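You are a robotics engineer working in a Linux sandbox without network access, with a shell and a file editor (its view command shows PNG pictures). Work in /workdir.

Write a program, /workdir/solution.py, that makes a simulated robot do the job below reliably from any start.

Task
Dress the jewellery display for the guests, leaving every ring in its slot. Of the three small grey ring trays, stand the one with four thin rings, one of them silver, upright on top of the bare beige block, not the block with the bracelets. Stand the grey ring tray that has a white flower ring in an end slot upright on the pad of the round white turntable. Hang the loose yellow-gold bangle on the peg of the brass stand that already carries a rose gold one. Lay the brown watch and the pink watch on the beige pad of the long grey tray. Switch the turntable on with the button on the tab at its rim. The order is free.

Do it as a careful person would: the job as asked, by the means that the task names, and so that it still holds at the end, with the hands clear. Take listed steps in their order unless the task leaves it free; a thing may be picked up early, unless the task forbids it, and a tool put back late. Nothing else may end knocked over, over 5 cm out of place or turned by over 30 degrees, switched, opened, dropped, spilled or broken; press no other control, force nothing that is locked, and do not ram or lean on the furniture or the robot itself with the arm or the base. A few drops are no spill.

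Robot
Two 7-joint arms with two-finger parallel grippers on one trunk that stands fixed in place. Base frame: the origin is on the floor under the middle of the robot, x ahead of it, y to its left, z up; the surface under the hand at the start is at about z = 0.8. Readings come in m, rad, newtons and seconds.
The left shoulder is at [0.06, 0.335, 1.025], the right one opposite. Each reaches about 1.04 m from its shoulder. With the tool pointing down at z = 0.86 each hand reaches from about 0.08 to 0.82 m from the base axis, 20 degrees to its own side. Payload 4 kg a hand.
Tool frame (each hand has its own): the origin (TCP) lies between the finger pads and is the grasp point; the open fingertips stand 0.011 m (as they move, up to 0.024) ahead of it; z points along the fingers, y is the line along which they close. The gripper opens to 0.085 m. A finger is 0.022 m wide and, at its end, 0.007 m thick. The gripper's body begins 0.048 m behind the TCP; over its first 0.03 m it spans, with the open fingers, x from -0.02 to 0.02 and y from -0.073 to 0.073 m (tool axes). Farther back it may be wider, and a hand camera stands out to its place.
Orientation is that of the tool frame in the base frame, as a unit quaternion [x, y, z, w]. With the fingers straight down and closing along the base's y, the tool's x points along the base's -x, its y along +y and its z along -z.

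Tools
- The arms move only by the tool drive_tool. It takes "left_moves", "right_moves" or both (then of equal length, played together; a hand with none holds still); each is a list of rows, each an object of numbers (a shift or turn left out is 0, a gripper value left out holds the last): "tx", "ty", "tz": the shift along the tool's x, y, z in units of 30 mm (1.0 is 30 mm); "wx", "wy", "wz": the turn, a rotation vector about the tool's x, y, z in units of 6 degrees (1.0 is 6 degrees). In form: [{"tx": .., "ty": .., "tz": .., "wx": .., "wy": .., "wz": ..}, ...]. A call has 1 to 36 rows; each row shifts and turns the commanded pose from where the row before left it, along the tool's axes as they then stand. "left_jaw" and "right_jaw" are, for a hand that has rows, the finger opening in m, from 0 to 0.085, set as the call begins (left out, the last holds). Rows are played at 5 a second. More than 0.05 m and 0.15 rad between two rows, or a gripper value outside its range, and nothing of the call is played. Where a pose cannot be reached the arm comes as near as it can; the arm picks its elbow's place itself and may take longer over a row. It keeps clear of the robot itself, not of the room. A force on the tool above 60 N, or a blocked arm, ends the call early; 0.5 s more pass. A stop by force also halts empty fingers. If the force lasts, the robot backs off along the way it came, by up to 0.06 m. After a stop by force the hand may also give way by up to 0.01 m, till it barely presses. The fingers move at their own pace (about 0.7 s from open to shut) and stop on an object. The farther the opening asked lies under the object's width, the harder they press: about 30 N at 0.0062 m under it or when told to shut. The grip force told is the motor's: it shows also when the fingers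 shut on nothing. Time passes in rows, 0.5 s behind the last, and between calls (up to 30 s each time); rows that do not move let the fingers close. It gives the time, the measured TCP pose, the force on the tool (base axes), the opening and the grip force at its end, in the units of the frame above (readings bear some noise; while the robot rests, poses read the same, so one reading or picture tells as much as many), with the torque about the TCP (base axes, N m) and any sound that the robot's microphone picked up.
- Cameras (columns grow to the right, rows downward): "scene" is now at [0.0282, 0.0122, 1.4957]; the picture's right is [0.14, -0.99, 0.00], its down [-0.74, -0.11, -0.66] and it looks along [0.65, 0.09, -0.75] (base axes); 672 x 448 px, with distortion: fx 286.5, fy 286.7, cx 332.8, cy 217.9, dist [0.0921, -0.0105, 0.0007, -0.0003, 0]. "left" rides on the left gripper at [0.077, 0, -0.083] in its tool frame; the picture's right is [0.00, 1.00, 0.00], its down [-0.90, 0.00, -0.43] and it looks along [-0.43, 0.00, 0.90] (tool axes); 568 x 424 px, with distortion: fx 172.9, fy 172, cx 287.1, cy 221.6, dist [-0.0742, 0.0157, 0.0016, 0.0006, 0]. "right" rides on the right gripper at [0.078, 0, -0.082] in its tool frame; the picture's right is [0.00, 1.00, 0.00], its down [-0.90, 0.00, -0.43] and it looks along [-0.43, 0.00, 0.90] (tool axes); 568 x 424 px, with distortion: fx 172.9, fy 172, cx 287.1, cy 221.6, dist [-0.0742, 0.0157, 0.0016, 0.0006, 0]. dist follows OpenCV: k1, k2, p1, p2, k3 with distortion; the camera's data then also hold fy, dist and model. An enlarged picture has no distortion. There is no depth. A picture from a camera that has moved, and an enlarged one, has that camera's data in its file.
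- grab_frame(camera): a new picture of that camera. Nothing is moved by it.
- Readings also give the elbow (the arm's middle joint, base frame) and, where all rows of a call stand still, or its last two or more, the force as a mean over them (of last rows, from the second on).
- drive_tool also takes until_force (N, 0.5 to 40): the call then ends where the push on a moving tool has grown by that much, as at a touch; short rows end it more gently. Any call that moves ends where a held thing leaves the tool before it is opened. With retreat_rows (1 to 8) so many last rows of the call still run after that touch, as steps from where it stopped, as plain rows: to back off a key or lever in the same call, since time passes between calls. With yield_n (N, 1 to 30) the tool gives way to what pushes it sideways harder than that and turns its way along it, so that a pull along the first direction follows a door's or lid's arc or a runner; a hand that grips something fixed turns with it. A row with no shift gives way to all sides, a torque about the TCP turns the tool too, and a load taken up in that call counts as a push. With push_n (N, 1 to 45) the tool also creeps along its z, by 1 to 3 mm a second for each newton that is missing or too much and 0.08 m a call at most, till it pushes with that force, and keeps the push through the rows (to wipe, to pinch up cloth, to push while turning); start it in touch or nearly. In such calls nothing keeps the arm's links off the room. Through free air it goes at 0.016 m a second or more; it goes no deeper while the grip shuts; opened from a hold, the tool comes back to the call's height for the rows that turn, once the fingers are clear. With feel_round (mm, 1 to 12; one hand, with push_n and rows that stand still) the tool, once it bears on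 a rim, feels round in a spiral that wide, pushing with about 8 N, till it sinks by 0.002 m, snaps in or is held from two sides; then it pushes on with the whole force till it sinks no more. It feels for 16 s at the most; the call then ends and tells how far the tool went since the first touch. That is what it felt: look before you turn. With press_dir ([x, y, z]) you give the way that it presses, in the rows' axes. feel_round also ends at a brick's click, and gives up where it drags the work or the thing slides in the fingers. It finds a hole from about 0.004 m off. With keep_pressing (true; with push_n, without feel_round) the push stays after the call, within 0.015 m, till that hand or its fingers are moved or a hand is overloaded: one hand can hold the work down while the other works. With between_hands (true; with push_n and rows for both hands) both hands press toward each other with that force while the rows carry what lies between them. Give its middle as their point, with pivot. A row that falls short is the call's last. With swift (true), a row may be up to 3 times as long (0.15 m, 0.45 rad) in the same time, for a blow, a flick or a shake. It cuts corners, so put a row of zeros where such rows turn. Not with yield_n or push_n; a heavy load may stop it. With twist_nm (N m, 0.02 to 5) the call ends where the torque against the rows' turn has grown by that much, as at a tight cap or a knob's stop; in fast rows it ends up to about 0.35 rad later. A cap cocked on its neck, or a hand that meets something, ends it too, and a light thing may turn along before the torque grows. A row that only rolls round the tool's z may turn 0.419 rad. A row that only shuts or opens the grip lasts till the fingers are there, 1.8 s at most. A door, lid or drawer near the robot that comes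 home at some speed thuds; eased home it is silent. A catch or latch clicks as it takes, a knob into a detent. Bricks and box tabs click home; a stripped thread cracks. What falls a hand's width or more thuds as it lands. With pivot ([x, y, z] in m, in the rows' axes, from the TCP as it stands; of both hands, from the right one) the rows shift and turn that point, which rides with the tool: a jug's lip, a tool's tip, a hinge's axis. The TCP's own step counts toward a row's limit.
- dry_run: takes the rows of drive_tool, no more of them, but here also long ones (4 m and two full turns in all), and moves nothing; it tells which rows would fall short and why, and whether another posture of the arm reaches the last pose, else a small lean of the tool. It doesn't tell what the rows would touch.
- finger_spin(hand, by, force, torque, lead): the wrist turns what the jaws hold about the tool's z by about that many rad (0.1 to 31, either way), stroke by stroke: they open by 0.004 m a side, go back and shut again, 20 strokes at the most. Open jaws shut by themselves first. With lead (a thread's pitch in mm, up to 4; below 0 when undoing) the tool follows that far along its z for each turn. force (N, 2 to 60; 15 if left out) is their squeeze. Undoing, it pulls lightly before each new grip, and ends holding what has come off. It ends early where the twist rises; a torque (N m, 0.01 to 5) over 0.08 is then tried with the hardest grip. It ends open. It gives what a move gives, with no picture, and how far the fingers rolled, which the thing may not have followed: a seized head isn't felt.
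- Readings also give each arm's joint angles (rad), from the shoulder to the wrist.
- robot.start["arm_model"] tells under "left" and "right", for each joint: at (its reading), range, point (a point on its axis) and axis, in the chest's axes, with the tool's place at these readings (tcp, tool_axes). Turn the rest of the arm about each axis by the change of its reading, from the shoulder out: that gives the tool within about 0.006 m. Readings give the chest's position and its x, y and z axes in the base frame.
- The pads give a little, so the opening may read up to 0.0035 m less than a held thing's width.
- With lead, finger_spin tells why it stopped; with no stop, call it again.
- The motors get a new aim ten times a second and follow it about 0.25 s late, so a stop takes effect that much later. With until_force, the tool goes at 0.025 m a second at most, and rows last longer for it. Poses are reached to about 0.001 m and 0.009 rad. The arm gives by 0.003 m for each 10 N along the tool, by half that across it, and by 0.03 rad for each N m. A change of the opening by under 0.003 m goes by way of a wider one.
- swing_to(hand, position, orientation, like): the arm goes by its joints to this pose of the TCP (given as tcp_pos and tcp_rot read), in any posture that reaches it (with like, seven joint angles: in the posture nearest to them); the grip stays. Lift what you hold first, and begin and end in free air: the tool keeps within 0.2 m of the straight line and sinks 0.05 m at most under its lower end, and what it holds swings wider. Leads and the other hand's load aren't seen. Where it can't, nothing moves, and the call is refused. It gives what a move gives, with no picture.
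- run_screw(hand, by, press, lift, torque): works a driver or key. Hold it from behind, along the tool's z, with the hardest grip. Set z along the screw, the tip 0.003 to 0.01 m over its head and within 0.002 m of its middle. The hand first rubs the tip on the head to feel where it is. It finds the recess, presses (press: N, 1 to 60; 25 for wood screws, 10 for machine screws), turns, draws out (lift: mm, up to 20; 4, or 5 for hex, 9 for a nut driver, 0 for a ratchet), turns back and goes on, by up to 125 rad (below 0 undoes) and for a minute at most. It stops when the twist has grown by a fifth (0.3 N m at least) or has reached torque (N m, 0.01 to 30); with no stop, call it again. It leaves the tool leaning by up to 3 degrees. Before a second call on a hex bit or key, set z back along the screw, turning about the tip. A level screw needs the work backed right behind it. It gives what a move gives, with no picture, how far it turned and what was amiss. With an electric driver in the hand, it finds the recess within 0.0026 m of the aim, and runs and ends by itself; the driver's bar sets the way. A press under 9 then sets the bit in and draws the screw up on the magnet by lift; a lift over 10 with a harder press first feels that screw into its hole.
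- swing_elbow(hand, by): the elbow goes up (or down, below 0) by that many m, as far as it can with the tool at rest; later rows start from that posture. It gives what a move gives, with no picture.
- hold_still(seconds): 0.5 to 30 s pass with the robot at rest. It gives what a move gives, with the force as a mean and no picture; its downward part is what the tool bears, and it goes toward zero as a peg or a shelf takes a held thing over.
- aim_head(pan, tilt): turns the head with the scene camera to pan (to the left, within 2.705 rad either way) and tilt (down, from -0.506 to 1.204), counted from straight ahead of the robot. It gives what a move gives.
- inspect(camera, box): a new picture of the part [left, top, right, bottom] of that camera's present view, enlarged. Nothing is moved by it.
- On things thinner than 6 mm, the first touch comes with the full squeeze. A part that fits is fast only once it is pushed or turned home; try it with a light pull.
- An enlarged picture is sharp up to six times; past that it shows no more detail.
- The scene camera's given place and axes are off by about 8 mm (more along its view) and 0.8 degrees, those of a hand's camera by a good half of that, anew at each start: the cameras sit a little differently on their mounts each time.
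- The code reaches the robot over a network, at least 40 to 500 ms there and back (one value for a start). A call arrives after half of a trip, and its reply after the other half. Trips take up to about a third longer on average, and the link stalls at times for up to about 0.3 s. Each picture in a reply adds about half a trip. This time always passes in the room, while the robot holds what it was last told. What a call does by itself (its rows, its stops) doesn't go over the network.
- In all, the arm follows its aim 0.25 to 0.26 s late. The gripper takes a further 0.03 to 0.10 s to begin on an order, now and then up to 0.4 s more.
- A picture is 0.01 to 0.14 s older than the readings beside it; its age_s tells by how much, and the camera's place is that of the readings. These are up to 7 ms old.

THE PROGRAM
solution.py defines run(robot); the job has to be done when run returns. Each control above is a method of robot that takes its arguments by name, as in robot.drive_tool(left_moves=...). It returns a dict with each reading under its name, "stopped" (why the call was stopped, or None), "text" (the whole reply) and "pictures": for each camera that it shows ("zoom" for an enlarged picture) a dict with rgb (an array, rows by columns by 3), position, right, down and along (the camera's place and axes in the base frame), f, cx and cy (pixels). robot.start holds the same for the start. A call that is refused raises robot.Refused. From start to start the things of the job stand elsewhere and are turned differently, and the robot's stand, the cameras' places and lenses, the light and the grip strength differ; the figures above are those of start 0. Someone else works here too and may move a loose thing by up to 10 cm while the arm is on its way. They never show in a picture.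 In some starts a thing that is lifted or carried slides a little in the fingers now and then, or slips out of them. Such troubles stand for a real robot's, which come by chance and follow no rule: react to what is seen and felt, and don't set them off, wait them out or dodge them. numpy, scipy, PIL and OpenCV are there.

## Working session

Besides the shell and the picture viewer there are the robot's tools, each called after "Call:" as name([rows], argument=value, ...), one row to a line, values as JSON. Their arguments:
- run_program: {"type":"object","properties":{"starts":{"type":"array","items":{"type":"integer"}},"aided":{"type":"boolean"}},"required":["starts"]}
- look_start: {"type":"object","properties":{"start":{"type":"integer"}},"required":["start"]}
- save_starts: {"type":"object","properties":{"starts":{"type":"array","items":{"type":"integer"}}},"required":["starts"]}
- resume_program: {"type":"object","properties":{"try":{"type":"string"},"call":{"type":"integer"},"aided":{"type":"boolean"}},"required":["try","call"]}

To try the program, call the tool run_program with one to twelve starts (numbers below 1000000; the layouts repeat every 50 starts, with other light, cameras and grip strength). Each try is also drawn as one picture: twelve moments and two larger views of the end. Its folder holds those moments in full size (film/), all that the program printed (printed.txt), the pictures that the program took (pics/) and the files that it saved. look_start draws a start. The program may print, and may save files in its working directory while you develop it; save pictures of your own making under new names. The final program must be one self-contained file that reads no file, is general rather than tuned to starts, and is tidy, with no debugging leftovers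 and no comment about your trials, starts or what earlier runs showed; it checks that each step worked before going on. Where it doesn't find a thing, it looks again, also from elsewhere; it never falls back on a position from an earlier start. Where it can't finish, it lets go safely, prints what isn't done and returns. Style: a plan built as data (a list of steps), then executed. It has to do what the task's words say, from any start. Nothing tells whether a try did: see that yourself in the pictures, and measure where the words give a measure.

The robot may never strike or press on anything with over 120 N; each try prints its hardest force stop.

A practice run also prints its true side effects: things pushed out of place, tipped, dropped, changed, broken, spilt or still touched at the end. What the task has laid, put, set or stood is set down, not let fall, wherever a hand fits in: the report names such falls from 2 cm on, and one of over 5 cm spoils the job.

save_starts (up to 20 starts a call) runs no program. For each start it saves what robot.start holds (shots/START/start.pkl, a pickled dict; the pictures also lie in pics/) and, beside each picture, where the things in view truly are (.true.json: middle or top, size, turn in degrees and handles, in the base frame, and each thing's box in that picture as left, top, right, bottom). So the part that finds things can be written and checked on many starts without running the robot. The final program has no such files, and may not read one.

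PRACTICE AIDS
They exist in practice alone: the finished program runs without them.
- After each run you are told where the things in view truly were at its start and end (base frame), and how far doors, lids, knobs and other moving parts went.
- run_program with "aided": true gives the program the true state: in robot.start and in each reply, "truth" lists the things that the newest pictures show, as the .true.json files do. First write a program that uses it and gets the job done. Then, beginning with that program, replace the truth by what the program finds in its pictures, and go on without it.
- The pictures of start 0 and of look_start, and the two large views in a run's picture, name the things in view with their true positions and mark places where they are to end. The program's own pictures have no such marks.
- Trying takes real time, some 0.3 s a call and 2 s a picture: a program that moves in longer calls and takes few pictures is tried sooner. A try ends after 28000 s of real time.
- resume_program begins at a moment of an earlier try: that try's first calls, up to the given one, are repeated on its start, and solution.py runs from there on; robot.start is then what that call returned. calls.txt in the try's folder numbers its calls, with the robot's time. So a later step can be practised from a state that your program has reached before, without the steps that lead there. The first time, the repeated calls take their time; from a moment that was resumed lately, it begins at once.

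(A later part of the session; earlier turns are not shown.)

Call:
run_program(starts=[20,21,22,23,24,25,26,27,28,29])

```text
start 20: the program ran to its end; ended at 1420 s after 788 calls; force stops 0; side effects: none; picture: runs/019_start20/film.png
truly, at the start (base frame, m): knot ring tray middle [0.785, -0.051, 0.811], turned 165.0 degrees; small block top top [0.32, 0.035, 0.852], turned 96.0 degrees; shell ring tray middle [0.584, 0.064, 0.811], turned 114.0 degrees; turntable pad top [0.421, -0.202, 0.834], turned -117.0 degrees; gold bangle middle [0.451, -0.365, 0.803], turned 26.0 degrees; bangle stand peg top [0.423, -0.512, 0.952], turned -35.0 degrees; brown watch middle [0.498, 0.39, 0.805], turned 99.0 degrees; watch tray pad top [0.863, 0.224, 0.832], turned -90.0 degrees; pink watch middle [0.373, 0.409, 0.805], turned 102.0 degrees; turntable switch middle [0.349, -0.165, 0.816], slid to -0.0 (shut 0.0, open 0.002); turntable plate middle [0.421, -0.202, 0.831], turned to 0.0 degrees (shut 0.0, open 360.0); small display block middle [0.32, 0.035, 0.826], turned 94.0 degrees; round rose gold bangle middle [0.44, -0.487, 0.922], turned -35.0 degrees; display turntable middle [0.41, -0.197, 0.813], turned -117.0 degrees; rose gold butterfly bracelet chain middle [0.649, 0.13, 0.844]; bracelet display block middle [0.668, 0.168, 0.827], turned -90.0 degrees
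truly, at the end (base frame, m): knot ring tray middle [0.32, 0.036, 0.863], turned -132.0 degrees; small block top top [0.32, 0.035, 0.852], turned 96.0 degrees; shell ring tray middle [0.423, -0.201, 0.845], turned 139.0 degrees; turntable pad top [0.421, -0.202, 0.834], turned -85.0 degrees; gold bangle middle [0.419, -0.516, 0.923], turned -27.0 degrees; bangle stand peg top [0.423, -0.512, 0.952], turned -35.0 degrees; brown watch middle [0.76, 0.359, 0.806], turned 77.0 degrees; watch tray pad top [0.863, 0.224, 0.832], turned -90.0 degrees; pink watch middle [0.892, 0.221, 0.837], turned 92.0 degrees; turntable switch middle [0.349, -0.165, 0.816], slid to -0.0 (shut 0.0, open 0.002); round rose gold bangle middle [0.44, -0.487, 0.922], turned -35.0 degrees; brass bangle stand middle [0.43, -0.501, 0.877], turned -35.0 degrees; scale tare key middle [0.548, 0.764, 0.819], slid to -0.0 (shut 0.0, open 0.002); terminal clear key middle [0.551, -0.776, 0.827], slid to -0.0 (shut 0.0, open 0.002); green ring dish middle [0.6, 0.64, 0.809], turned -90.0 degrees; guarantee card middle [0.6, -0.602, 0.8], turned -90.0 degrees
truly, parts that move: turntable switch slides from 0 (shut) to 2 (open) mm: -0 at the start, -0 to 0.9 on the way, -0 at the end; turntable plate turns from 0 (shut) to 360 (open) degrees: 0 at the start, 0 to 270.6 on the way, 270.6 at the end; scale tare key slides from 0 (shut) to 2 (open) mm: -0 at the start, -0 to -0 on the way, -0 at the end; terminal clear key slides from 0 (shut) to 2 (open) mm: -0 at the start, -0 to -0 on the way, -0 at the end; cleaning drawer slides from 0 (shut) to 280 (open) mm: 0 at the start, 0 to 0 on the way, 0 at the end; pink ring box lid turns from 0 (shut) to 100 (open) degrees: -0 at the start, -0 to -0 on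 the way, -0 at the end; packing drawer slides from 0 (shut) to 280 (open) mm: 0 at the start, 0 to 0 on the way, 0 at the end; terminal seven key slides from 0 (shut) to 2 (open) mm: -0 at the start, -0 to -0 on the way, -0 at the end
Trouble with 'lay the brown watch': the brown watch has slipped out of the fingers.
Trouble with 'lay the brown watch': the fingers did not close on the brown watch.
Trouble with 'lay the brown watch': the brown watch has slipped out of the fingers.
Trouble with 'lay the brown watch': the brown watch has slipped out of the fingers.
Trouble with 'lay the brown watch': the fingers did not close on the brown watch.
Trouble with 'lay the brown watch': the brown watch has slipped out of the fingers.
Trouble with 'lay the brown watch': the fingers did not close on the brown watch.
Trouble with 'hang the gold bangle': the gold bangle has slipped out of the fingers.
Trouble with 'hang the gold bangle': the gold bangle has slipped out of the fingers.
Trouble with 'hang the gold bangle': the gold bangle has slipped out of the fingers.
Trouble with 'lay the brown watch': the brown watch has slipped out of the fingers.
Trouble with 'lay the brown watch': the fingers did not close on the brown watch.
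Trouble with 'lay the brown watch': the fingers did not close on the brown watch.
Trouble with 'lay the brown watch': the fingers did not close on the brown watch.
Trouble with 'lay the brown watch': the fingers did not close on the brown watch.
Trouble with 'lay the brown watch': the brown watch can be neither gripped nor dragged.
Trouble with 'lay the brown watch': the brown watch can be neither gripped nor dragged.
Trouble with 'lay the pink watch': the left arm has no clear route.
Trouble with 'lay the pink watch': the pink watch can be neither gripped nor dragged.
Trouble with 'lay the pink watch': the pink watch can be neither gripped nor dragged.
Trouble with 'lay the pink watch': the fingers cannot get at the pink watch.
Trouble with 'lay the pink watch': the pink watch can be neither gripped nor dragged.
Trouble with 'lay the pink watch': the pink watch can be neither gripped nor dragged.
Trouble with 'lay the pink watch': the fingers cannot get at the pink watch.
Not done: lay the brown watch.
Not done: lay the pink watch.

start 21: the program ran to its end; ended at 789 s after 340 calls; force stops 0; side effects: none; picture: runs/019_start21/film.png
truly, at the start (base frame, m): knot ring tray middle [0.445, 0.014, 0.811], turned 162.0 degrees; small block top top [0.305, 0.069, 0.852], turned 169.0 degrees; shell ring tray middle [0.555, 0.105, 0.811], turned -125.0 degrees; turntable pad top [0.334, -0.177, 0.834], turned -22.0 degrees; gold bangle middle [0.35, -0.417, 0.803], turned 131.0 degrees; bangle stand peg top [0.508, -0.363, 0.952], turned -17.0 degrees; brown watch middle [0.428, 0.329, 0.805], turned 70.0 degrees; watch tray pad top [0.761, 0.245, 0.832], turned -98.0 degrees; pink watch middle [0.278, 0.368, 0.805], turned -112.0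 degrees; turntable switch middle [0.304, -0.252, 0.816], slid to -0.0 (shut 0.0, open 0.002); round rose gold bangle middle [0.517, -0.334, 0.922], turned -18.0 degrees; turntable plate middle [0.334, -0.177, 0.831], turned to 0.0 degrees (shut 0.0, open 360.0); display turntable middle [0.329, -0.188, 0.813], turned -22.0 degrees; small display block middle [0.305, 0.069, 0.826], turned 166.0 degrees; bracelet display block middle [0.618, 0.218, 0.827], turned -90.0 degrees; brass bangle stand middle [0.512, -0.35, 0.878], turned -17.0 degrees
truly, at the end (base frame, m): knot ring tray middle [0.305, 0.071, 0.863], turned 166.0 degrees; small block top top [0.305, 0.069, 0.852], turned 169.0 degrees; shell ring tray middle [0.335, -0.177, 0.845], turned 38.0 degrees; turntable pad top [0.334, -0.177, 0.834], turned 127.0 degrees; gold bangle middle [0.507, -0.369, 0.925], turned 156.0 degrees; bangle stand peg top [0.508, -0.363, 0.952], turned -17.0 degrees; brown watch middle [0.783, 0.239, 0.837], turned 84.0 degrees; watch tray pad top [0.762, 0.245, 0.832], turned -98.0 degrees; pink watch middle [0.725, 0.251, 0.837], turned -99.0 degrees; turntable switch middle [0.304, -0.252, 0.816], slid to -0.0 (shut 0.0, open 0.002); round rose gold bangle middle [0.517, -0.334, 0.922], turned -18.0 degrees; terminal clear key middle [0.501, -0.726, 0.827], slid to -0.0 (shut 0.0, open 0.002); terminal seven key middle [0.522, -0.726, 0.827], slid to -0.0 (shut 0.0, open 0.002); terminal zero key middle [0.501, -0.75, 0.827], slid to -0.0 (shut 0.0, open 0.002); pink gift card middle [0.53, -0.635, 0.8], turned -2.0 degrees; guarantee card middle [0.55, -0.554, 0.8], turned -90.0 degrees
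truly, parts that move: turntable switch slides from 0 (shut) to 2 (open) mm: -0 at the start, -0 to 0.9 on the way, -0 at the end; turntable plate turns from 0 (shut) to 360 (open) degrees: 0 at the start, 0 to 338.3 on the way, 338.3 at the end; terminal clear key slides from 0 (shut) to 2 (open) mm: -0 at the start, -0 to -0 on the way, -0 at the end; terminal zero key slides from 0 (shut) to 2 (open) mm: -0 at the start, -0 to -0 on the way, -0 at the end; terminal seven key slides from 0 (shut) to 2 (open) mm: -0 at the start, -0 to -0 on the way, -0 at the end; cleaning drawer slides from 0 (shut) to 280 (open) mm: 0 at the start, 0 to 0 on the way, 0 at the end; pink ring box lid turns from 0 (shut) to 100 (open) degrees: -0 at the start, -0 to -0 on the way, -0 at the end; terminal eight key slides from 0 (shut) to 2 (open) mm: -0 at the start, -0 to -0 on the way, -0 at the end
Trouble with 'hang the gold bangle': the gold bangle has slipped out of the fingers.
Trouble with 'hang the gold bangle': the gold bangle has slipped out of the fingers.

start 22: the program ran to its end; ended at 660 s after 355 calls; force stops 0; side effects: none; picture: runs/019_start22/film.png
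truly, at the start (base frame, m): knot ring tray middle [0.816, 0.025, 0.811], turned 159.0 degrees; small block top top [0.311, -0.014, 0.852], turned 92.0 degrees; shell ring tray middle [0.507, 0.025, 0.811], turned -2.0 degrees; turntable pad top [0.493, -0.134, 0.835], turned -93.0 degrees; gold bangle middle [0.316, -0.408, 0.803], turned -69.0 degrees; bangle stand peg top [0.505, -0.323, 0.952], turned -56.0 degrees; brown watch middle [0.435, 0.292, 0.805], turned 88.0 degrees; watch tray pad top [0.887, 0.295, 0.832], turned -94.0 degrees; pink watch middle [0.318, 0.44, 0.805], turned -72.0 degrees; turntable switch middle [0.412, -0.13, 0.816], slid to -0.0 (shut 0.0, open 0.002); round rose gold bangle middle [0.531, -0.307, 0.922], turned -56.0 degrees; turntable plate middle [0.493, -0.134, 0.832], turned to 0.0 degrees (shut 0.0, open 360.0); display turntable middle [0.481, -0.134, 0.814], turned -93.0 degrees; rose gold butterfly bracelet chain middle [0.649, 0.18, 0.844]; brass bangle stand middle [0.517, -0.316, 0.878], turned -56.0 degrees; small display block middle [0.311, -0.014, 0.826], turned 90.0 degrees
truly, at the end (base frame, m): knot ring tray middle [0.31, -0.014, 0.863], turned -135.0 degrees; small block top top [0.311, -0.014, 0.852], turned 92.0 degrees; shell ring tray middle [0.494, -0.132, 0.846], turned 61.0 degrees; turntable pad top [0.493, -0.134, 0.835], turned -29.0 degrees; gold bangle middle [0.517, -0.315, 0.922], turned -73.0 degrees; bangle stand peg top [0.505, -0.323, 0.952], turned -56.0 degrees; brown watch middle [0.918, 0.294, 0.837], turned 87.0 degrees; watch tray pad top [0.887, 0.295, 0.832], turned -94.0 degrees; pink watch middle [0.853, 0.298, 0.837], turned -93.0 degrees; turntable switch middle [0.412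, -0.13, 0.816], slid to -0.0 (shut 0.0, open 0.002); round rose gold bangle middle [0.531, -0.307, 0.922], turned -56.0 degrees; terminal clear key middle [0.551, -0.726, 0.827], slid to -0.0 (shut 0.0, open 0.002); terminal zero key middle [0.551, -0.75, 0.827], slid to -0.0 (shut 0.0, open 0.002); terminal seven key middle [0.572, -0.726, 0.827], slid to -0.0 (shut 0.0, open 0.002); pink gift card middle [0.58, -0.635, 0.8], turned -2.0 degrees; terminal enter key middle [0.551, -0.774, 0.827], slid to -0.0 (shut 0.0, open 0.002)
truly, parts that move: turntable switch slides from 0 (shut) to 2 (open) mm: -0 at the start, -0 to 0.9 on the way, -0 at the end; turntable plate turns from 0 (shut) to 360 (open) degrees: 0 at the start, -0.4 to 286.7 on the way, 286.7 at the end; terminal clear key slides from 0 (shut) to 2 (open) mm: -0 at the start, -0 to -0 on the way, -0 at the end; terminal zero key slides from 0 (shut) to 2 (open) mm: -0 at the start, -0 to -0 on the way, -0 at the end; terminal seven key slides from 0 (shut) to 2 (open) mm: -0 at the start, -0 to -0 on the way, -0 at the end; terminal enter key slides from 0 (shut) to 2 (open) mm: -0 at the start, -0 to -0 on the way, -0 at the end; cleaning drawer slides from 0 (shut) to 280 (open) mm: 0 at the start, 0 to 0 on the way, 0 at the end; pink ring box lid turns from 0 (shut) to 100 (open) degrees: -0 at the start, -0 to -0 on the way, -0 at the end
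Trouble with 'hang the gold bangle': the gold bangle has slipped out of the fingers.
Trouble with 'hang the gold bangle': the gold bangle has slipped out of the fingers.
Trouble with 'hang the gold bangle': the gold bangle has slipped out of the fingers.

start 23: the program ran to its end; ended at 713 s after 353 calls; force stops 0; side effects: none; picture: runs/019_start23/film.png
truly, at the start (base frame, m): knot ring tray middle [0.806, -0.008, 0.811], turned 7.0 degrees; small block top top [0.308, 0.028, 0.852], turned 4.0 degrees; shell ring tray middle [0.393, 0.108, 0.811], turned -173.0 degrees; turntable pad top [0.332, -0.149, 0.834], turned -75.0 degrees; gold bangle middle [0.355, -0.402, 0.803], turned -140.0 degrees; bangle stand peg top [0.519, -0.351, 0.953], turned 8.0 degrees; brown watch middle [0.488, 0.319, 0.805], turned 1.0 degrees; watch tray pad top [0.813, 0.224, 0.832], turned -90.0 degrees; pink watch middle [0.36, 0.388, 0.805], turned 174.0 degrees; turntable switch middle [0.254, -0.171, 0.816], slid to -0.0 (shut 0.0, open 0.002); round rose gold bangle middle [0.514, -0.321, 0.922], turned 8.0 degrees; turntable plate middle [0.332, -0.149, 0.831], turned to 0.0 degrees (shut 0.0, open 360.0); rose gold marquise ring middle [0.389, 0.143, 0.819], turned -173.0 degrees; display turntable middle [0.32, -0.152, 0.813], turned -75.0 degrees; small display block middle [0.308, 0.028, 0.826], turned 1.0 degrees; brass bangle stand middle [0.517, -0.338, 0.878], turned 8.0 degrees
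truly, at the end (base frame, m): knot ring tray middle [0.308, 0.027, 0.863], turned -44.0 degrees; small block top top [0.308, 0.028, 0.852], turned 4.0 degrees; shell ring tray middle [0.333, -0.149, 0.845], turned -91.0 degrees; turntable pad top [0.332, -0.149, 0.834], turned 0.0 degrees; gold bangle middle [0.52, -0.354, 0.924], turned -20.0 degrees; bangle stand peg top [0.519, -0.351, 0.953], turned 8.0 degrees; brown watch middle [0.836, 0.22, 0.837], turned 89.0 degrees; watch tray pad top [0.813, 0.224, 0.832], turned -90.0 degrees; pink watch middle [0.784, 0.225, 0.837], turned -93.0 degrees; turntable switch middle [0.254, -0.171, 0.816], slid to -0.0 (shut 0.0, open 0.002); round rose gold bangle middle [0.515, -0.321, 0.922], turned 3.0 degrees; green ring dish middle [0.55, 0.64, 0.809], turned -90.0 degrees; guarantee card middle [0.55, -0.602, 0.8], turned -90.0 degrees; scale tare key middle [0.498, 0.764, 0.819], slid to -0.0 (shut 0.0, open 0.002); pink gift card middle [0.53, -0.685, 0.8], turned -2.0 degrees; terminal clear key middle [0.501, -0.776, 0.827], slid to -0.0 (shut 0.0, open 0.002)
truly, parts that move: turntable switch slides from 0 (shut) to 2 (open) mm: -0 at the start, -0 to 1 on the way, -0 at the end; turntable plate turns from 0 (shut) to 360 (open) degrees: 0 at the start, -0.1 to 287.3 on the way, 287.3 at the end; scale tare key slides from 0 (shut) to 2 (open) mm: -0 at the start, -0 to -0 on the way, -0 at the end; terminal clear key slides from 0 (shut) to 2 (open) mm: -0 at the start, -0 to -0 on the way, -0 at the end; cleaning drawer slides from 0 (shut) to 280 (open) mm: 0 at the start, 0 to 0 on the way, 0 at the end; pink ring box lid turns from 0 (shut) to 100 (open) degrees: -0 at the start, -0 to -0 on the way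, -0 at the end; packing drawer slides from 0 (shut) to 280 (open) mm: 0 at the start, 0 to 0 on the way, 0 at the end
Trouble with 'lay the pink watch': the pink watch has slipped out of the fingers.
Trouble with 'hang the gold bangle': the gold bangle has slipped out of the fingers.

start 24: the program ran to its end; ended at 503 s after 260 calls; force stops 0; side effects: none; picture: runs/019_start24/film.png
truly, at the start (base frame, m): knot ring tray middle [0.567, 0.168, 0.811], turned 4.0 degrees; small block top top [0.339, 0.051, 0.852], turned -162.0 degrees; shell ring tray middle [0.55, -0.187, 0.811], turned 54.0 degrees; turntable pad top [0.377, -0.168, 0.834], turned -154.0 degrees; gold bangle middle [0.445, -0.41, 0.803], turned 17.0 degrees; brown watch middle [0.449, 0.378, 0.805], turned -82.0 degrees; watch tray pad top [0.8, 0.21, 0.832], turned -94.0 degrees; pink watch middle [0.312, 0.334, 0.805], turned -92.0 degrees; turntable switch middle [0.342, -0.095, 0.816], slid to -0.0 (shut 0.0, open 0.002); turntable plate middle [0.377, -0.168, 0.831], turned to 0.0 degrees (shut 0.0, open 360.0); display turntable middle [0.372, -0.157, 0.813], turned -154.0 degrees; white shell ring middle [0.527, -0.169, 0.82], turned 54.0 degrees; bracelet display block middle [0.668, 0.218, 0.827], turned -90.0 degrees; rose gold spiral ring middle [0.543, -0.183, 0.82], turned 54.0 degrees; pearl sprig ring middle [0.56, -0.195, 0.82], turned 54.0 degrees; rose gold marquise ring middle [0.578, -0.208, 0.82], turned 54.0 degrees
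truly, at the end (base frame, m): knot ring tray middle [0.338, 0.05, 0.863], turned -29.0 degrees; small block top top [0.339, 0.051, 0.852], turned -162.0 degrees; shell ring tray middle [0.375, -0.169, 0.845], turned -143.0 degrees; turntable pad top [0.377, -0.168, 0.834], turned -8.0 degrees; gold bangle middle [0.611, -0.346, 0.925], turned 58.0 degrees; bangle stand peg top [0.603, -0.348, 0.953], turned -77.0 degrees; brown watch middle [0.825, 0.21, 0.837], turned -94.0 degrees; watch tray pad top [0.8, 0.21, 0.832], turned -94.0 degrees; pink watch middle [0.764, 0.213, 0.837], turned -93.0 degrees; turntable switch middle [0.342, -0.095, 0.816], slid to -0.0 (shut 0.0, open 0.002); terminal clear key middle [0.551, -0.726, 0.827], slid to -0.0 (shut 0.0, open 0.002); terminal zero key middle [0.551, -0.75, 0.827], slid to -0.0 (shut 0.0, open 0.002); terminal seven key middle [0.572, -0.726, 0.827], slid to -0.0 (shut 0.0, open 0.002); pink gift card middle [0.58, -0.635, 0.8], turned -2.0 degrees; terminal enter key middle [0.551, -0.774, 0.827], slid to -0.0 (shut 0.0, open 0.002); terminal eight key middle [0.572, -0.75, 0.827], slid to -0.0 (shut 0.0, open 0.002)
truly, parts that move: turntable switch slides from 0 (shut) to 2 (open) mm: -0 at the start, -0 to 0.9 on the way, -0 at the end; turntable plate turns from 0 (shut) to 360 (open) degrees: 0 at the start, -0.1 to 393.1 on the way, 393.1 at the end; terminal clear key slides from 0 (shut) to 2 (open) mm: -0 at the start, -0 to -0 on the way, -0 at the end; terminal zero key slides from 0 (shut) to 2 (open) mm: -0 at the start, -0 to -0 on the way, -0 at the end; terminal seven key slides from 0 (shut) to 2 (open) mm: -0 at the start, -0 to -0 on the way, -0 at the end; terminal enter key slides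 from 0 (shut) to 2 (open) mm: -0 at the start, -0 to -0 on the way, -0 at the end; terminal eight key slides from 0 (shut) to 2 (open) mm: -0 at the start, -0 to -0 on the way, -0 at the end; cleaning drawer slides from 0 (shut) to 280 (open) mm: 0 at the start, 0 to 0 on the way, 0 at the end
Trouble with 'hang the gold bangle': the gold bangle has slipped out of the fingers.

start 25: the program ran to its end; ended at 615 s after 317 calls; force stops 0; side effects: none; picture: runs/019_start25/film.png
truly, at the start (base frame, m): knot ring tray middle [0.572, 0.163, 0.811], turned 94.0 degrees; small block top top [0.339, 0.131, 0.852], turned 10.0 degrees; shell ring tray middle [0.564, 0.091, 0.811], turned -88.0 degrees; turntable pad top [0.382, -0.111, 0.834], turned -78.0 degrees; gold bangle middle [0.388, -0.329, 0.803], turned -87.0 degrees; bangle stand peg top [0.437, -0.463, 0.952], turned 138.0 degrees; brown watch middle [0.311, 0.491, 0.805], turned 175.0 degrees; watch tray pad top [0.757, 0.267, 0.832], turned 93.0 degrees; pink watch middle [0.398, 0.276, 0.805], turned 14.0 degrees; turntable switch middle [0.303, -0.127, 0.816], slid to -0.0 (shut 0.0, open 0.002); turntable plate middle [0.382, -0.111, 0.831], turned to 0.0 degrees (shut 0.0, open 360.0); small display block middle [0.339, 0.131, 0.826], turned 8.0 degrees; display turntable middle [0.37, -0.113, 0.813], turned -78.0 degrees; round rose gold bangle middle [0.417, -0.485, 0.922], turned 138.0 degrees; bracelet display block middle [0.618, 0.268, 0.827], turned -90.0 degrees; wreath ring tray middle [0.545, 0.025, 0.811], turned -91.0 degrees
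truly, at the end (base frame, m): knot ring tray middle [0.34, 0.13, 0.863], turned 53.0 degrees; small block top top [0.339, 0.131, 0.852], turned 10.0 degrees; shell ring tray middle [0.383, -0.112, 0.845], turned 5.0 degrees; turntable pad top [0.382, -0.111, 0.834], turned 1.0 degrees; gold bangle middle [0.441, -0.458, 0.923], turned 98.0 degrees; bangle stand peg top [0.437, -0.463, 0.952], turned 138.0 degrees; brown watch middle [0.785, 0.269, 0.837], turned -87.0 degrees; watch tray pad top [0.757, 0.267, 0.832], turned 93.0 degrees; pink watch middle [0.726, 0.263, 0.837], turned 94.0 degrees; turntable switch middle [0.303, -0.127, 0.816], slid to -0.0 (shut 0.0, open 0.002); round rose gold bangle middle [0.417, -0.485, 0.922], turned 138.0 degrees; brass bangle stand middle [0.428, -0.472, 0.877], turned 138.0 degrees; terminal clear key middle [0.501, -0.676, 0.827], slid to -0.0 (shut 0.0, open 0.002); terminal zero key middle [0.501, -0.7, 0.827], slid to -0.0 (shut 0.0, open 0.002); terminal seven key middle [0.522, -0.676, 0.827], slid to -0.0 (shut 0.0, open 0.002); terminal enter key middle [0.501, -0.724, 0.827], slid to -0.0 (shut 0.0, open 0.002)
truly, parts that move: turntable switch slides from 0 (shut) to 2 (open) mm: -0 at the start, -0 to 1 on the way, -0 at the end; turntable plate turns from 0 (shut) to 360 (open) degrees: 0 at the start, 0 to 287.2 on the way, 287.2 at the end; terminal clear key slides from 0 (shut) to 2 (open) mm: -0 at the start, -0 to -0 on the way, -0 at the end; terminal zero key slides from 0 (shut) to 2 (open) mm: -0 at the start, -0 to -0 on the way, -0 at the end; terminal seven key slides from 0 (shut) to 2 (open) mm: -0 at the start, -0 to -0 on the way, -0 at the end; terminal enter key slides from 0 (shut)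 to 2 (open) mm: -0 at the start, -0 to -0 on the way, -0 at the end; pink ring box lid turns from 0 (shut) to 100 (open) degrees: -0 at the start, -0 to -0 on the way, -0 at the end; cleaning drawer slides from 0 (shut) to 280 (open) mm: 0 at the start, 0 to 0 on the way, 0 at the end
Trouble with 'hang the gold bangle': the gold bangle has slipped out of the fingers.
Trouble with 'stand the flower ring tray': the fingers touched something at the flower ring tray.

start 26: the program ran to its end; ended at 582 s after 259 calls; force stops 0; side effects: none; picture: runs/019_start26/film.png
truly, at the start (base frame, m): knot ring tray middle [0.576, 0.303, 0.811], turned 174.0 degrees; small block top top [0.372, 0.121, 0.852], turned -11.0 degrees; shell ring tray middle [0.712, 0.06, 0.811], turned 165.0 degrees; turntable pad top [0.344, -0.066, 0.834], turned -44.0 degrees; gold bangle middle [0.386, -0.384, 0.803], turned -106.0 degrees; bangle stand peg top [0.766, -0.242, 0.953], turned -106.0 degrees; brown watch middle [0.45, 0.31, 0.805], turned -90.0 degrees; watch tray pad top [0.863, 0.324, 0.832], turned -90.0 degrees; pink watch middle [0.351, 0.37, 0.805], turned -74.0 degrees; turntable switch middle [0.288, -0.124, 0.816], slid to -0.0 (shut 0.0, open 0.002); turntable plate middle [0.344, -0.066, 0.831], turned to 0.0 degrees (shut 0.0, open 360.0); display turntable middle [0.336, -0.075, 0.813], turned -44.0 degrees; small display block middle [0.372, 0.121, 0.826], turned -13.0 degrees; wreath ring tray middle [0.595, 0.025, 0.811], turned -91.0 degrees; frosted rose bangle middle [0.687, -0.082, 0.817], turned -87.0 degrees; silver bangle middle [0.712, -0.093, 0.82], turned -65.0 degrees
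truly, at the end (base frame, m): knot ring tray middle [0.372, 0.122, 0.863], turned 167.0 degrees; small block top top [0.372, 0.121, 0.852], turned -11.0 degrees; shell ring tray middle [0.344, -0.067, 0.845], turned -85.0 degrees; turntable pad top [0.344, -0.066, 0.834], turned 140.0 degrees; gold bangle middle [0.758, -0.24, 0.924], turned 32.0 degrees; bangle stand peg top [0.766, -0.242, 0.953], turned -106.0 degrees; brown watch middle [0.881, 0.323, 0.837], turned -89.0 degrees; watch tray pad top [0.863, 0.324, 0.832], turned -90.0 degrees; pink watch middle [0.83, 0.323, 0.837], turned -89.0 degrees; turntable switch middle [0.288, -0.124, 0.816], slid to -0.0 (shut 0.0, open 0.002); terminal clear key middle [0.551, -0.676, 0.827], slid to -0.0 (shut 0.0, open 0.002); terminal zero key middle [0.551, -0.7, 0.827], slid to -0.0 (shut 0.0, open 0.002); terminal seven key middle [0.572, -0.676, 0.827], slid to -0.0 (shut 0.0, open 0.002); terminal enter key middle [0.551, -0.724, 0.827], slid to -0.0 (shut 0.0, open 0.002); terminal eight key middle [0.572, -0.7, 0.827], slid to -0.0 (shut 0.0, open 0.002); terminal four key middle [0.593, -0.676, 0.827], slid to -0.0 (shut 0.0, open 0.002)
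truly, parts that move: turntable switch slides from 0 (shut) to 2 (open) mm: -0 at the start, -0 to 0.9 on the way, -0 at the end; turntable plate turns from 0 (shut) to 360 (open) degrees: 0 at the start, 0 to 361 on the way, 361 at the end; terminal clear key slides from 0 (shut) to 2 (open) mm: -0 at the start, -0 to -0 on the way, -0 at the end; terminal zero key slides from 0 (shut) to 2 (open) mm: -0 at the start, -0 to -0 on the way, -0 at the end; terminal seven key slides from 0 (shut) to 2 (open) mm: -0 at the start, -0 to -0 on the way, -0 at the end; terminal enter key slides from 0 (shut) to 2 (open) mm: -0 at the start, -0 to -0 on the way, -0 at the end; terminal eight key slides from 0 (shut) to 2 (open) mm: -0 at the start, -0 to -0 on the way, -0 at the end; terminal four key slides from 0 (shut) to 2 (open) mm: -0 at the start, -0 to -0 on the way, -0 at the end

start 27: the program ran to its end; ended at 852 s after 502 calls; force stops 0; side effects: none; picture: runs/019_start27/film.png
truly, at the start (base frame, m): knot ring tray middle [0.65, 0.128, 0.811], turned 179.0 degrees; small block top top [0.411, 0.096, 0.852], turned 87.0 degrees; shell ring tray middle [0.751, 0.066, 0.811], turned -31.0 degrees; turntable pad top [0.356, -0.068, 0.834], turned -56.0 degrees; gold bangle middle [0.361, -0.323, 0.803], turned 91.0 degrees; bangle stand peg top [0.542, -0.4, 0.952], turned -174.0 degrees; brown watch middle [0.399, 0.245, 0.805], turned 22.0 degrees; watch tray pad top [0.813, 0.324, 0.832], turned -90.0 degrees; pink watch middle [0.345, 0.539, 0.805], turned 179.0 degrees; turntable switch middle [0.289, -0.114, 0.816], slid to -0.0 (shut 0.0, open 0.002); turntable plate middle [0.356, -0.068, 0.831], turned to 0.0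 degrees (shut 0.0, open 360.0); small display block middle [0.411, 0.096, 0.826], turned 85.0 degrees; display turntable middle [0.346, -0.075, 0.813], turned -56.0 degrees; round rose gold bangle middle [0.545, -0.431, 0.922], turned -173.0 degrees; bracelet display block middle [0.618, 0.268, 0.827], turned -90.0 degrees; frosted rose bangle middle [0.637, -0.082, 0.817], turned -87.0 degrees
truly, at the end (base frame, m): knot ring tray middle [0.411, 0.096, 0.863], turned 130.0 degrees; small block top top [0.411, 0.096, 0.852], turned 87.0 degrees; shell ring tray middle [0.357, -0.067, 0.845], turned 102.0 degrees; turntable pad top [0.356, -0.068, 0.834], turned 12.0 degrees; gold bangle middle [0.541, -0.392, 0.923], turned 93.0 degrees; bangle stand peg top [0.542, -0.4, 0.952], turned -174.0 degrees; brown watch middle [0.842, 0.323, 0.837], turned 90.0 degrees; watch tray pad top [0.813, 0.324, 0.832], turned -90.0 degrees; pink watch middle [0.782, 0.325, 0.837], turned -90.0 degrees; turntable switch middle [0.289, -0.114, 0.816], slid to -0.0 (shut 0.0, open 0.002); round rose gold bangle middle [0.545, -0.431, 0.922], turned -173.0 degrees; terminal clear key middle [0.501, -0.676, 0.827], slid to -0.0 (shut 0.0, open 0.002); terminal zero key middle [0.501, -0.7, 0.827], slid to -0.0 (shut 0.0, open 0.002); terminal seven key middle [0.522, -0.676, 0.827], slid to -0.0 (shut 0.0, open 0.002); terminal enter key middle [0.501, -0.724, 0.827], slid to -0.0 (shut 0.0, open 0.002); terminal eight key middle [0.522, -0.7, 0.827], slid to -0.0 (shut 0.0, open 0.002)
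truly, parts that move: turntable switch slides from 0 (shut) to 2 (open) mm: -0 at the start, -0 to 0.9 on the way, -0 at the end; turntable plate turns from 0 (shut) to 360 (open) degrees: 0 at the start, 0 to 267.5 on the way, 267.5 at the end; terminal clear key slides from 0 (shut) to 2 (open) mm: -0 at the start, -0 to -0 on the way, -0 at the end; terminal zero key slides from 0 (shut) to 2 (open) mm: -0 at the start, -0 to -0 on the way, -0 at the end; terminal seven key slides from 0 (shut) to 2 (open) mm: -0 at the start, -0 to -0 on the way, -0 at the end; terminal enter key slides from 0 (shut) to 2 (open) mm: -0 at the start, -0 to -0 on the way, -0 at the end; terminal eight key slides from 0 (shut) to 2 (open) mm: -0 at the start, -0 to -0 on the way, -0 at the end; pink ring box lid turns from 0 (shut) to 100 (open) degrees: -0 at the start, -0 to -0 on the way, -0 at the end
Trouble with 'hang the gold bangle': the gold bangle has slipped out of the fingers.
Trouble with 'hang the gold bangle': the gold bangle has slipped out of the fingers.
Trouble with 'hang the gold bangle': the gold bangle has slipped out of the fingers.
Trouble with 'hang the gold bangle': the gold bangle has slipped out of the fingers.
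Trouble with 'hang the gold bangle': the gold bangle has slipped out of the fingers.
Trouble with 'hang the gold bangle': the gold bangle has slipped out of the fingers.
Trouble with 'hang the gold bangle': the gold bangle has slipped out of the fingers.
Trouble with 'hang the gold bangle': the gold bangle has slipped out of the fingers.
Trouble with 'hang the gold bangle': the gold bangle has slipped out of the fingers.

start 28: the program ran to its end; ended at 664 s after 295 calls; force stops 0; side effects: none; picture: runs/019_start28/film.png
truly, at the start (base frame, m): knot ring tray middle [0.529, 0.182, 0.811], turned -6.0 degrees; small block top top [0.351, 0.047, 0.852], turned -148.0 degrees; shell ring tray middle [0.761, -0.022, 0.811], turned 78.0 degrees; turntable pad top [0.327, -0.198, 0.834], turned -11.0 degrees; gold bangle middle [0.502, -0.138, 0.804], turned 10.0 degrees; bangle stand peg top [0.503, -0.266, 0.953], turned 67.0 degrees; brown watch middle [0.447, 0.17, 0.805], turned -92.0 degrees; watch tray pad top [0.813, 0.274, 0.832], turned -90.0 degrees; pink watch middle [0.383, 0.448, 0.805], turned 107.0 degrees; turntable switch middle [0.311, -0.277, 0.816], slid to -0.0 (shut 0.0, open 0.002); round rose gold bangle middle [0.475, -0.254, 0.922], turned 67.0 degrees; bracelet display block middle [0.618, 0.218, 0.827], turned -90.0 degrees; turntable plate middle [0.327, -0.198, 0.831], turned to 0.0 degrees (shut 0.0, open 360.0); brass bangle stand middle [0.493, -0.261, 0.878], turned 67.0 degrees; display turntable middle [0.325, -0.21, 0.813], turned -11.0 degrees; small display block middle [0.351, 0.047, 0.826], turned -151.0 degrees
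truly, at the end (base frame, m): knot ring tray middle [0.349, 0.046, 0.863], turned -61.0 degrees; small block top top [0.351, 0.047, 0.852], turned -148.0 degrees; shell ring tray middle [0.327, -0.196, 0.845], turned -180.0 degrees; turntable pad top [0.327, -0.198, 0.834], turned 138.0 degrees; gold bangle middle [0.506, -0.268, 0.924], turned -87.0 degrees; bangle stand peg top [0.504, -0.266, 0.953], turned 67.0 degrees; brown watch middle [0.841, 0.271, 0.837], turned -90.0 degrees; watch tray pad top [0.813, 0.274, 0.832], turned -90.0 degrees; pink watch middle [0.78, 0.273, 0.837], turned 90.0 degrees; turntable switch middle [0.311, -0.277, 0.816], slid to -0.0 (shut 0.0, open 0.002); terminal clear key middle [0.501, -0.726, 0.827], slid to -0.0 (shut 0.0, open 0.002); terminal zero key middle [0.501, -0.75, 0.827], slid to -0.0 (shut 0.0, open 0.002); terminal seven key middle [0.522, -0.726, 0.827], slid to -0.0 (shut 0.0, open 0.002); pink gift card middle [0.53, -0.635, 0.8], turned -2.0 degrees; terminal eight key middle [0.522, -0.75, 0.827], slid to -0.0 (shut 0.0, open 0.002); guarantee card middle [0.55, -0.552, 0.8], turned -90.0 degrees
truly, parts that move: turntable switch slides from 0 (shut) to 2 (open) mm: -0 at the start, -0 to 0.9 on the way, -0 at the end; turntable plate turns from 0 (shut) to 360 (open) degrees: 0 at the start, 0 to 338.1 on the way, 338.1 at the end; terminal clear key slides from 0 (shut) to 2 (open) mm: -0 at the start, -0 to -0 on the way, -0 at the end; terminal zero key slides from 0 (shut) to 2 (open) mm: -0 at the start, -0 to -0 on the way, -0 at the end; terminal seven key slides from 0 (shut) to 2 (open) mm: -0 at the start, -0 to -0 on the way, -0 at the end; terminal eight key slides from 0 (shut) to 2 (open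) mm: -0 at the start, -0 to -0 on the way, -0 at the end; cleaning drawer slides from 0 (shut) to 280 (open) mm: 0 at the start, 0 to 0 on the way, 0 at the end; pink ring box lid turns from 0 (shut) to 100 (open) degrees: -0 at the start, -0 to -0 on the way, -0 at the end
Trouble with 'lay the brown watch': the brown watch has slipped out of the fingers.

start 29: the program ran to its end; ended at 1371 s after 650 calls; force stops 0; side effects: none; picture: runs/019_start29/film.png
truly, at the start (base frame, m): knot ring tray middle [0.716, -0.015, 0.811], turned -133.0 degrees; small block top top [0.336, 0.006, 0.852], turned -96.0 degrees; shell ring tray middle [0.482, 0.094, 0.811], turned 0.0 degrees; turntable pad top [0.327, -0.25, 0.834], turned -18.0 degrees; gold bangle middle [0.361, -0.456, 0.803], turned 73.0 degrees; bangle stand peg top [0.573, -0.468, 0.952], turned 10.0 degrees; brown watch middle [0.45, 0.302, 0.805], turned 89.0 degrees; watch tray pad top [0.813, 0.224, 0.832], turned -90.0 degrees; pink watch middle [0.367, 0.245, 0.805], turned 86.0 degrees; turntable switch middle [0.302, -0.327, 0.816], slid to -0.0 (shut 0.0, open 0.002); rose gold marquise ring middle [0.48, 0.059, 0.82], turned 0.0 degrees; pearl sprig ring middle [0.48, 0.081, 0.82], turned 0.0 degrees; round rose gold bangle middle [0.568, -0.438, 0.922], turned 10.0 degrees; bracelet display block middle [0.618, 0.168, 0.827], turned -90.0 degrees; wreath ring tray middle [0.545, -0.075, 0.811], turned -91.0 degrees; turntable plate middle [0.327, -0.25, 0.831], turned to 0.0 degrees (shut 0.0, open 360.0)
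truly, at the end (base frame, m): knot ring tray middle [0.335, 0.005, 0.863], turned 172.0 degrees; small block top top [0.336, 0.006, 0.852], turned -96.0 degrees; shell ring tray middle [0.328, -0.251, 0.845], turned 141.0 degrees; turntable pad top [0.327, -0.25, 0.834], turned 142.0 degrees; gold bangle middle [0.575, -0.473, 0.923], turned -44.0 degrees; bangle stand peg top [0.573, -0.468, 0.952], turned 10.0 degrees; brown watch middle [0.836, 0.224, 0.836], turned -91.0 degrees; watch tray pad top [0.813, 0.224, 0.831], turned -90.0 degrees; pink watch middle [0.778, 0.224, 0.836], turned 91.0 degrees; turntable switch middle [0.302, -0.327, 0.816], slid to -0.0 (shut 0.0, open 0.002); round rose gold bangle middle [0.568, -0.438, 0.922], turned 10.0 degrees; dull gold band middle [0.535, 0.655, 0.805], turned -80.0 degrees; guarantee card middle [0.55, -0.602, 0.8], turned -90.0 degrees; green ring dish middle [0.55, 0.64, 0.809], turned -90.0 degrees; scale tare key middle [0.498, 0.764, 0.819], slid to -0.0 (shut 0.0, open 0.002); pink gift card middle [0.53, -0.685, 0.8], turned -2.0 degrees
truly, parts that move: turntable switch slides from 0 (shut) to 2 (open) mm: -0 at the start, -0 to 0.9 on the way, -0 at the end; turntable plate turns from 0 (shut) to 360 (open) degrees: 0 at the start, 0 to 353.2 on the way, 353.2 at the end; pink ring box lid turns from 0 (shut) to 100 (open) degrees: -0 at the start, -0 to -0 on the way, -0 at the end; terminal clear key slides from 0 (shut) to 2 (open) mm: -0 at the start, -0 to -0 on the way, -0 at the end; cleaning drawer slides from 0 (shut) to 280 (open) mm: 0 at the start, 0 to 0 on the way, 0 at the end; packing drawer slides from 0 (shut) to 280 (open) mm: 0 at the start, 0 to 0 on the way, 0 at the end;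 scale tare key slides from 0 (shut) to 2 (open) mm: -0 at the start, -0 to -0 on the way, -0 at the end
Trouble with 'lay the brown watch': the fingers did not close on the brown watch.
Trouble with 'lay the brown watch': the fingers did not close on the brown watch.
Trouble with 'lay the brown watch': the fingers did not close on the brown watch.
Trouble with 'lay the brown watch': the fingers did not close on the brown watch.
Trouble with 'lay the brown watch': the fingers did not close on the brown watch.
Trouble with 'lay the brown watch': the fingers did not close on the brown watch.
Trouble with 'lay the brown watch': the fingers did not close on the brown watch.
Trouble with 'lay the pink watch': the fingers did not close on the pink watch.
Trouble with 'lay the pink watch': the fingers did not close on the pink watch.
Trouble with 'lay the pink watch': the fingers did not close on the pink watch.
Trouble with 'lay the pink watch': the fingers did not close on the pink watch.
Trouble with 'lay the pink watch': the fingers did not close on the pink watch.
Trouble with 'lay the pink watch': the fingers did not close on the pink watch.
Trouble with 'lay the pink watch': the fingers did not close on the pink watch.
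Trouble with 'lay the brown watch': the brown watch has slipped out of the fingers.
```

```bash
cd /workdir; ls runs/019_start29 runs/019_start29/pics | head -30; sed -n 55,110p runs/019_start29/calls.txt | cut -c1-260
```

```text
runs/019_start29:
calls.txt
film
film.png
pics
printed.txt
solution.py

runs/019_start29/pics:
000_left.json
000_left.png
000_right.json
000_right.png
000_scene.json
000_scene.png
011_left.json
011_left.png
014_left.json
014_left.png
017_left.json
017_left.png
019_left.json
019_left.png
025_right.json
025_right.png
027_right.json
027_right.png
030_right.json
030_right.png
032_right.json
55 165.3 s drive_tool
56 165.8 s grab_frame
57 167.2 s inspect
58 168.7 s dry_run
59 174.7 s drive_tool
60 175.2 s inspect
61 176.2 s inspect
62 180.5 s dry_run
63 185.4 s drive_tool
64 185.9 s grab_frame
65 187.8 s dry_run
66 189.2 s drive_tool
67 189.6 s grab_frame
68 193.2 s drive_tool
69 193.7 s dry_run
70 195.5 s drive_tool
71 195.9 s grab_frame
72 198.3 s drive_tool
73 201.7 s drive_tool
74 203.2 s drive_tool
75 203.7 s grab_frame
76 206.4 s drive_tool
77 207.8 s drive_tool
78 209.1 s drive_tool
79 210.5 s drive_tool
80 211.9 s drive_tool
81 213.8 s drive_tool
82 216.6 s drive_tool
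83 217.5 s dry_run
84 222.9 s drive_tool
85 225.1 s drive_tool
86 225.5 s inspect
87 226.4 s inspect
88 230.5 s dry_run
89 235.5 s drive_tool
90 235.9 s grab_frame
91 238.1 s dry_run
92 239.4 s drive_tool
93 239.9 s grab_frame
94 243.4 s drive_tool
95 243.9 s dry_run
96 245.6 s drive_tool
97 246.1 s grab_frame
98 248.4 s drive_tool
99 251.9 s drive_tool
100 253.7 s drive_tool
101 254.2 s grab_frame
102 256.9 s drive_tool
103 258.3 s drive_tool
104 259.6 s drive_tool
105 261.0 s drive_tool
106 262.4 s drive_tool
107 264.3 s drive_tool
108 267.1 s drive_tool
109 268.0 s dry_run
110 273.4 s drive_tool
```

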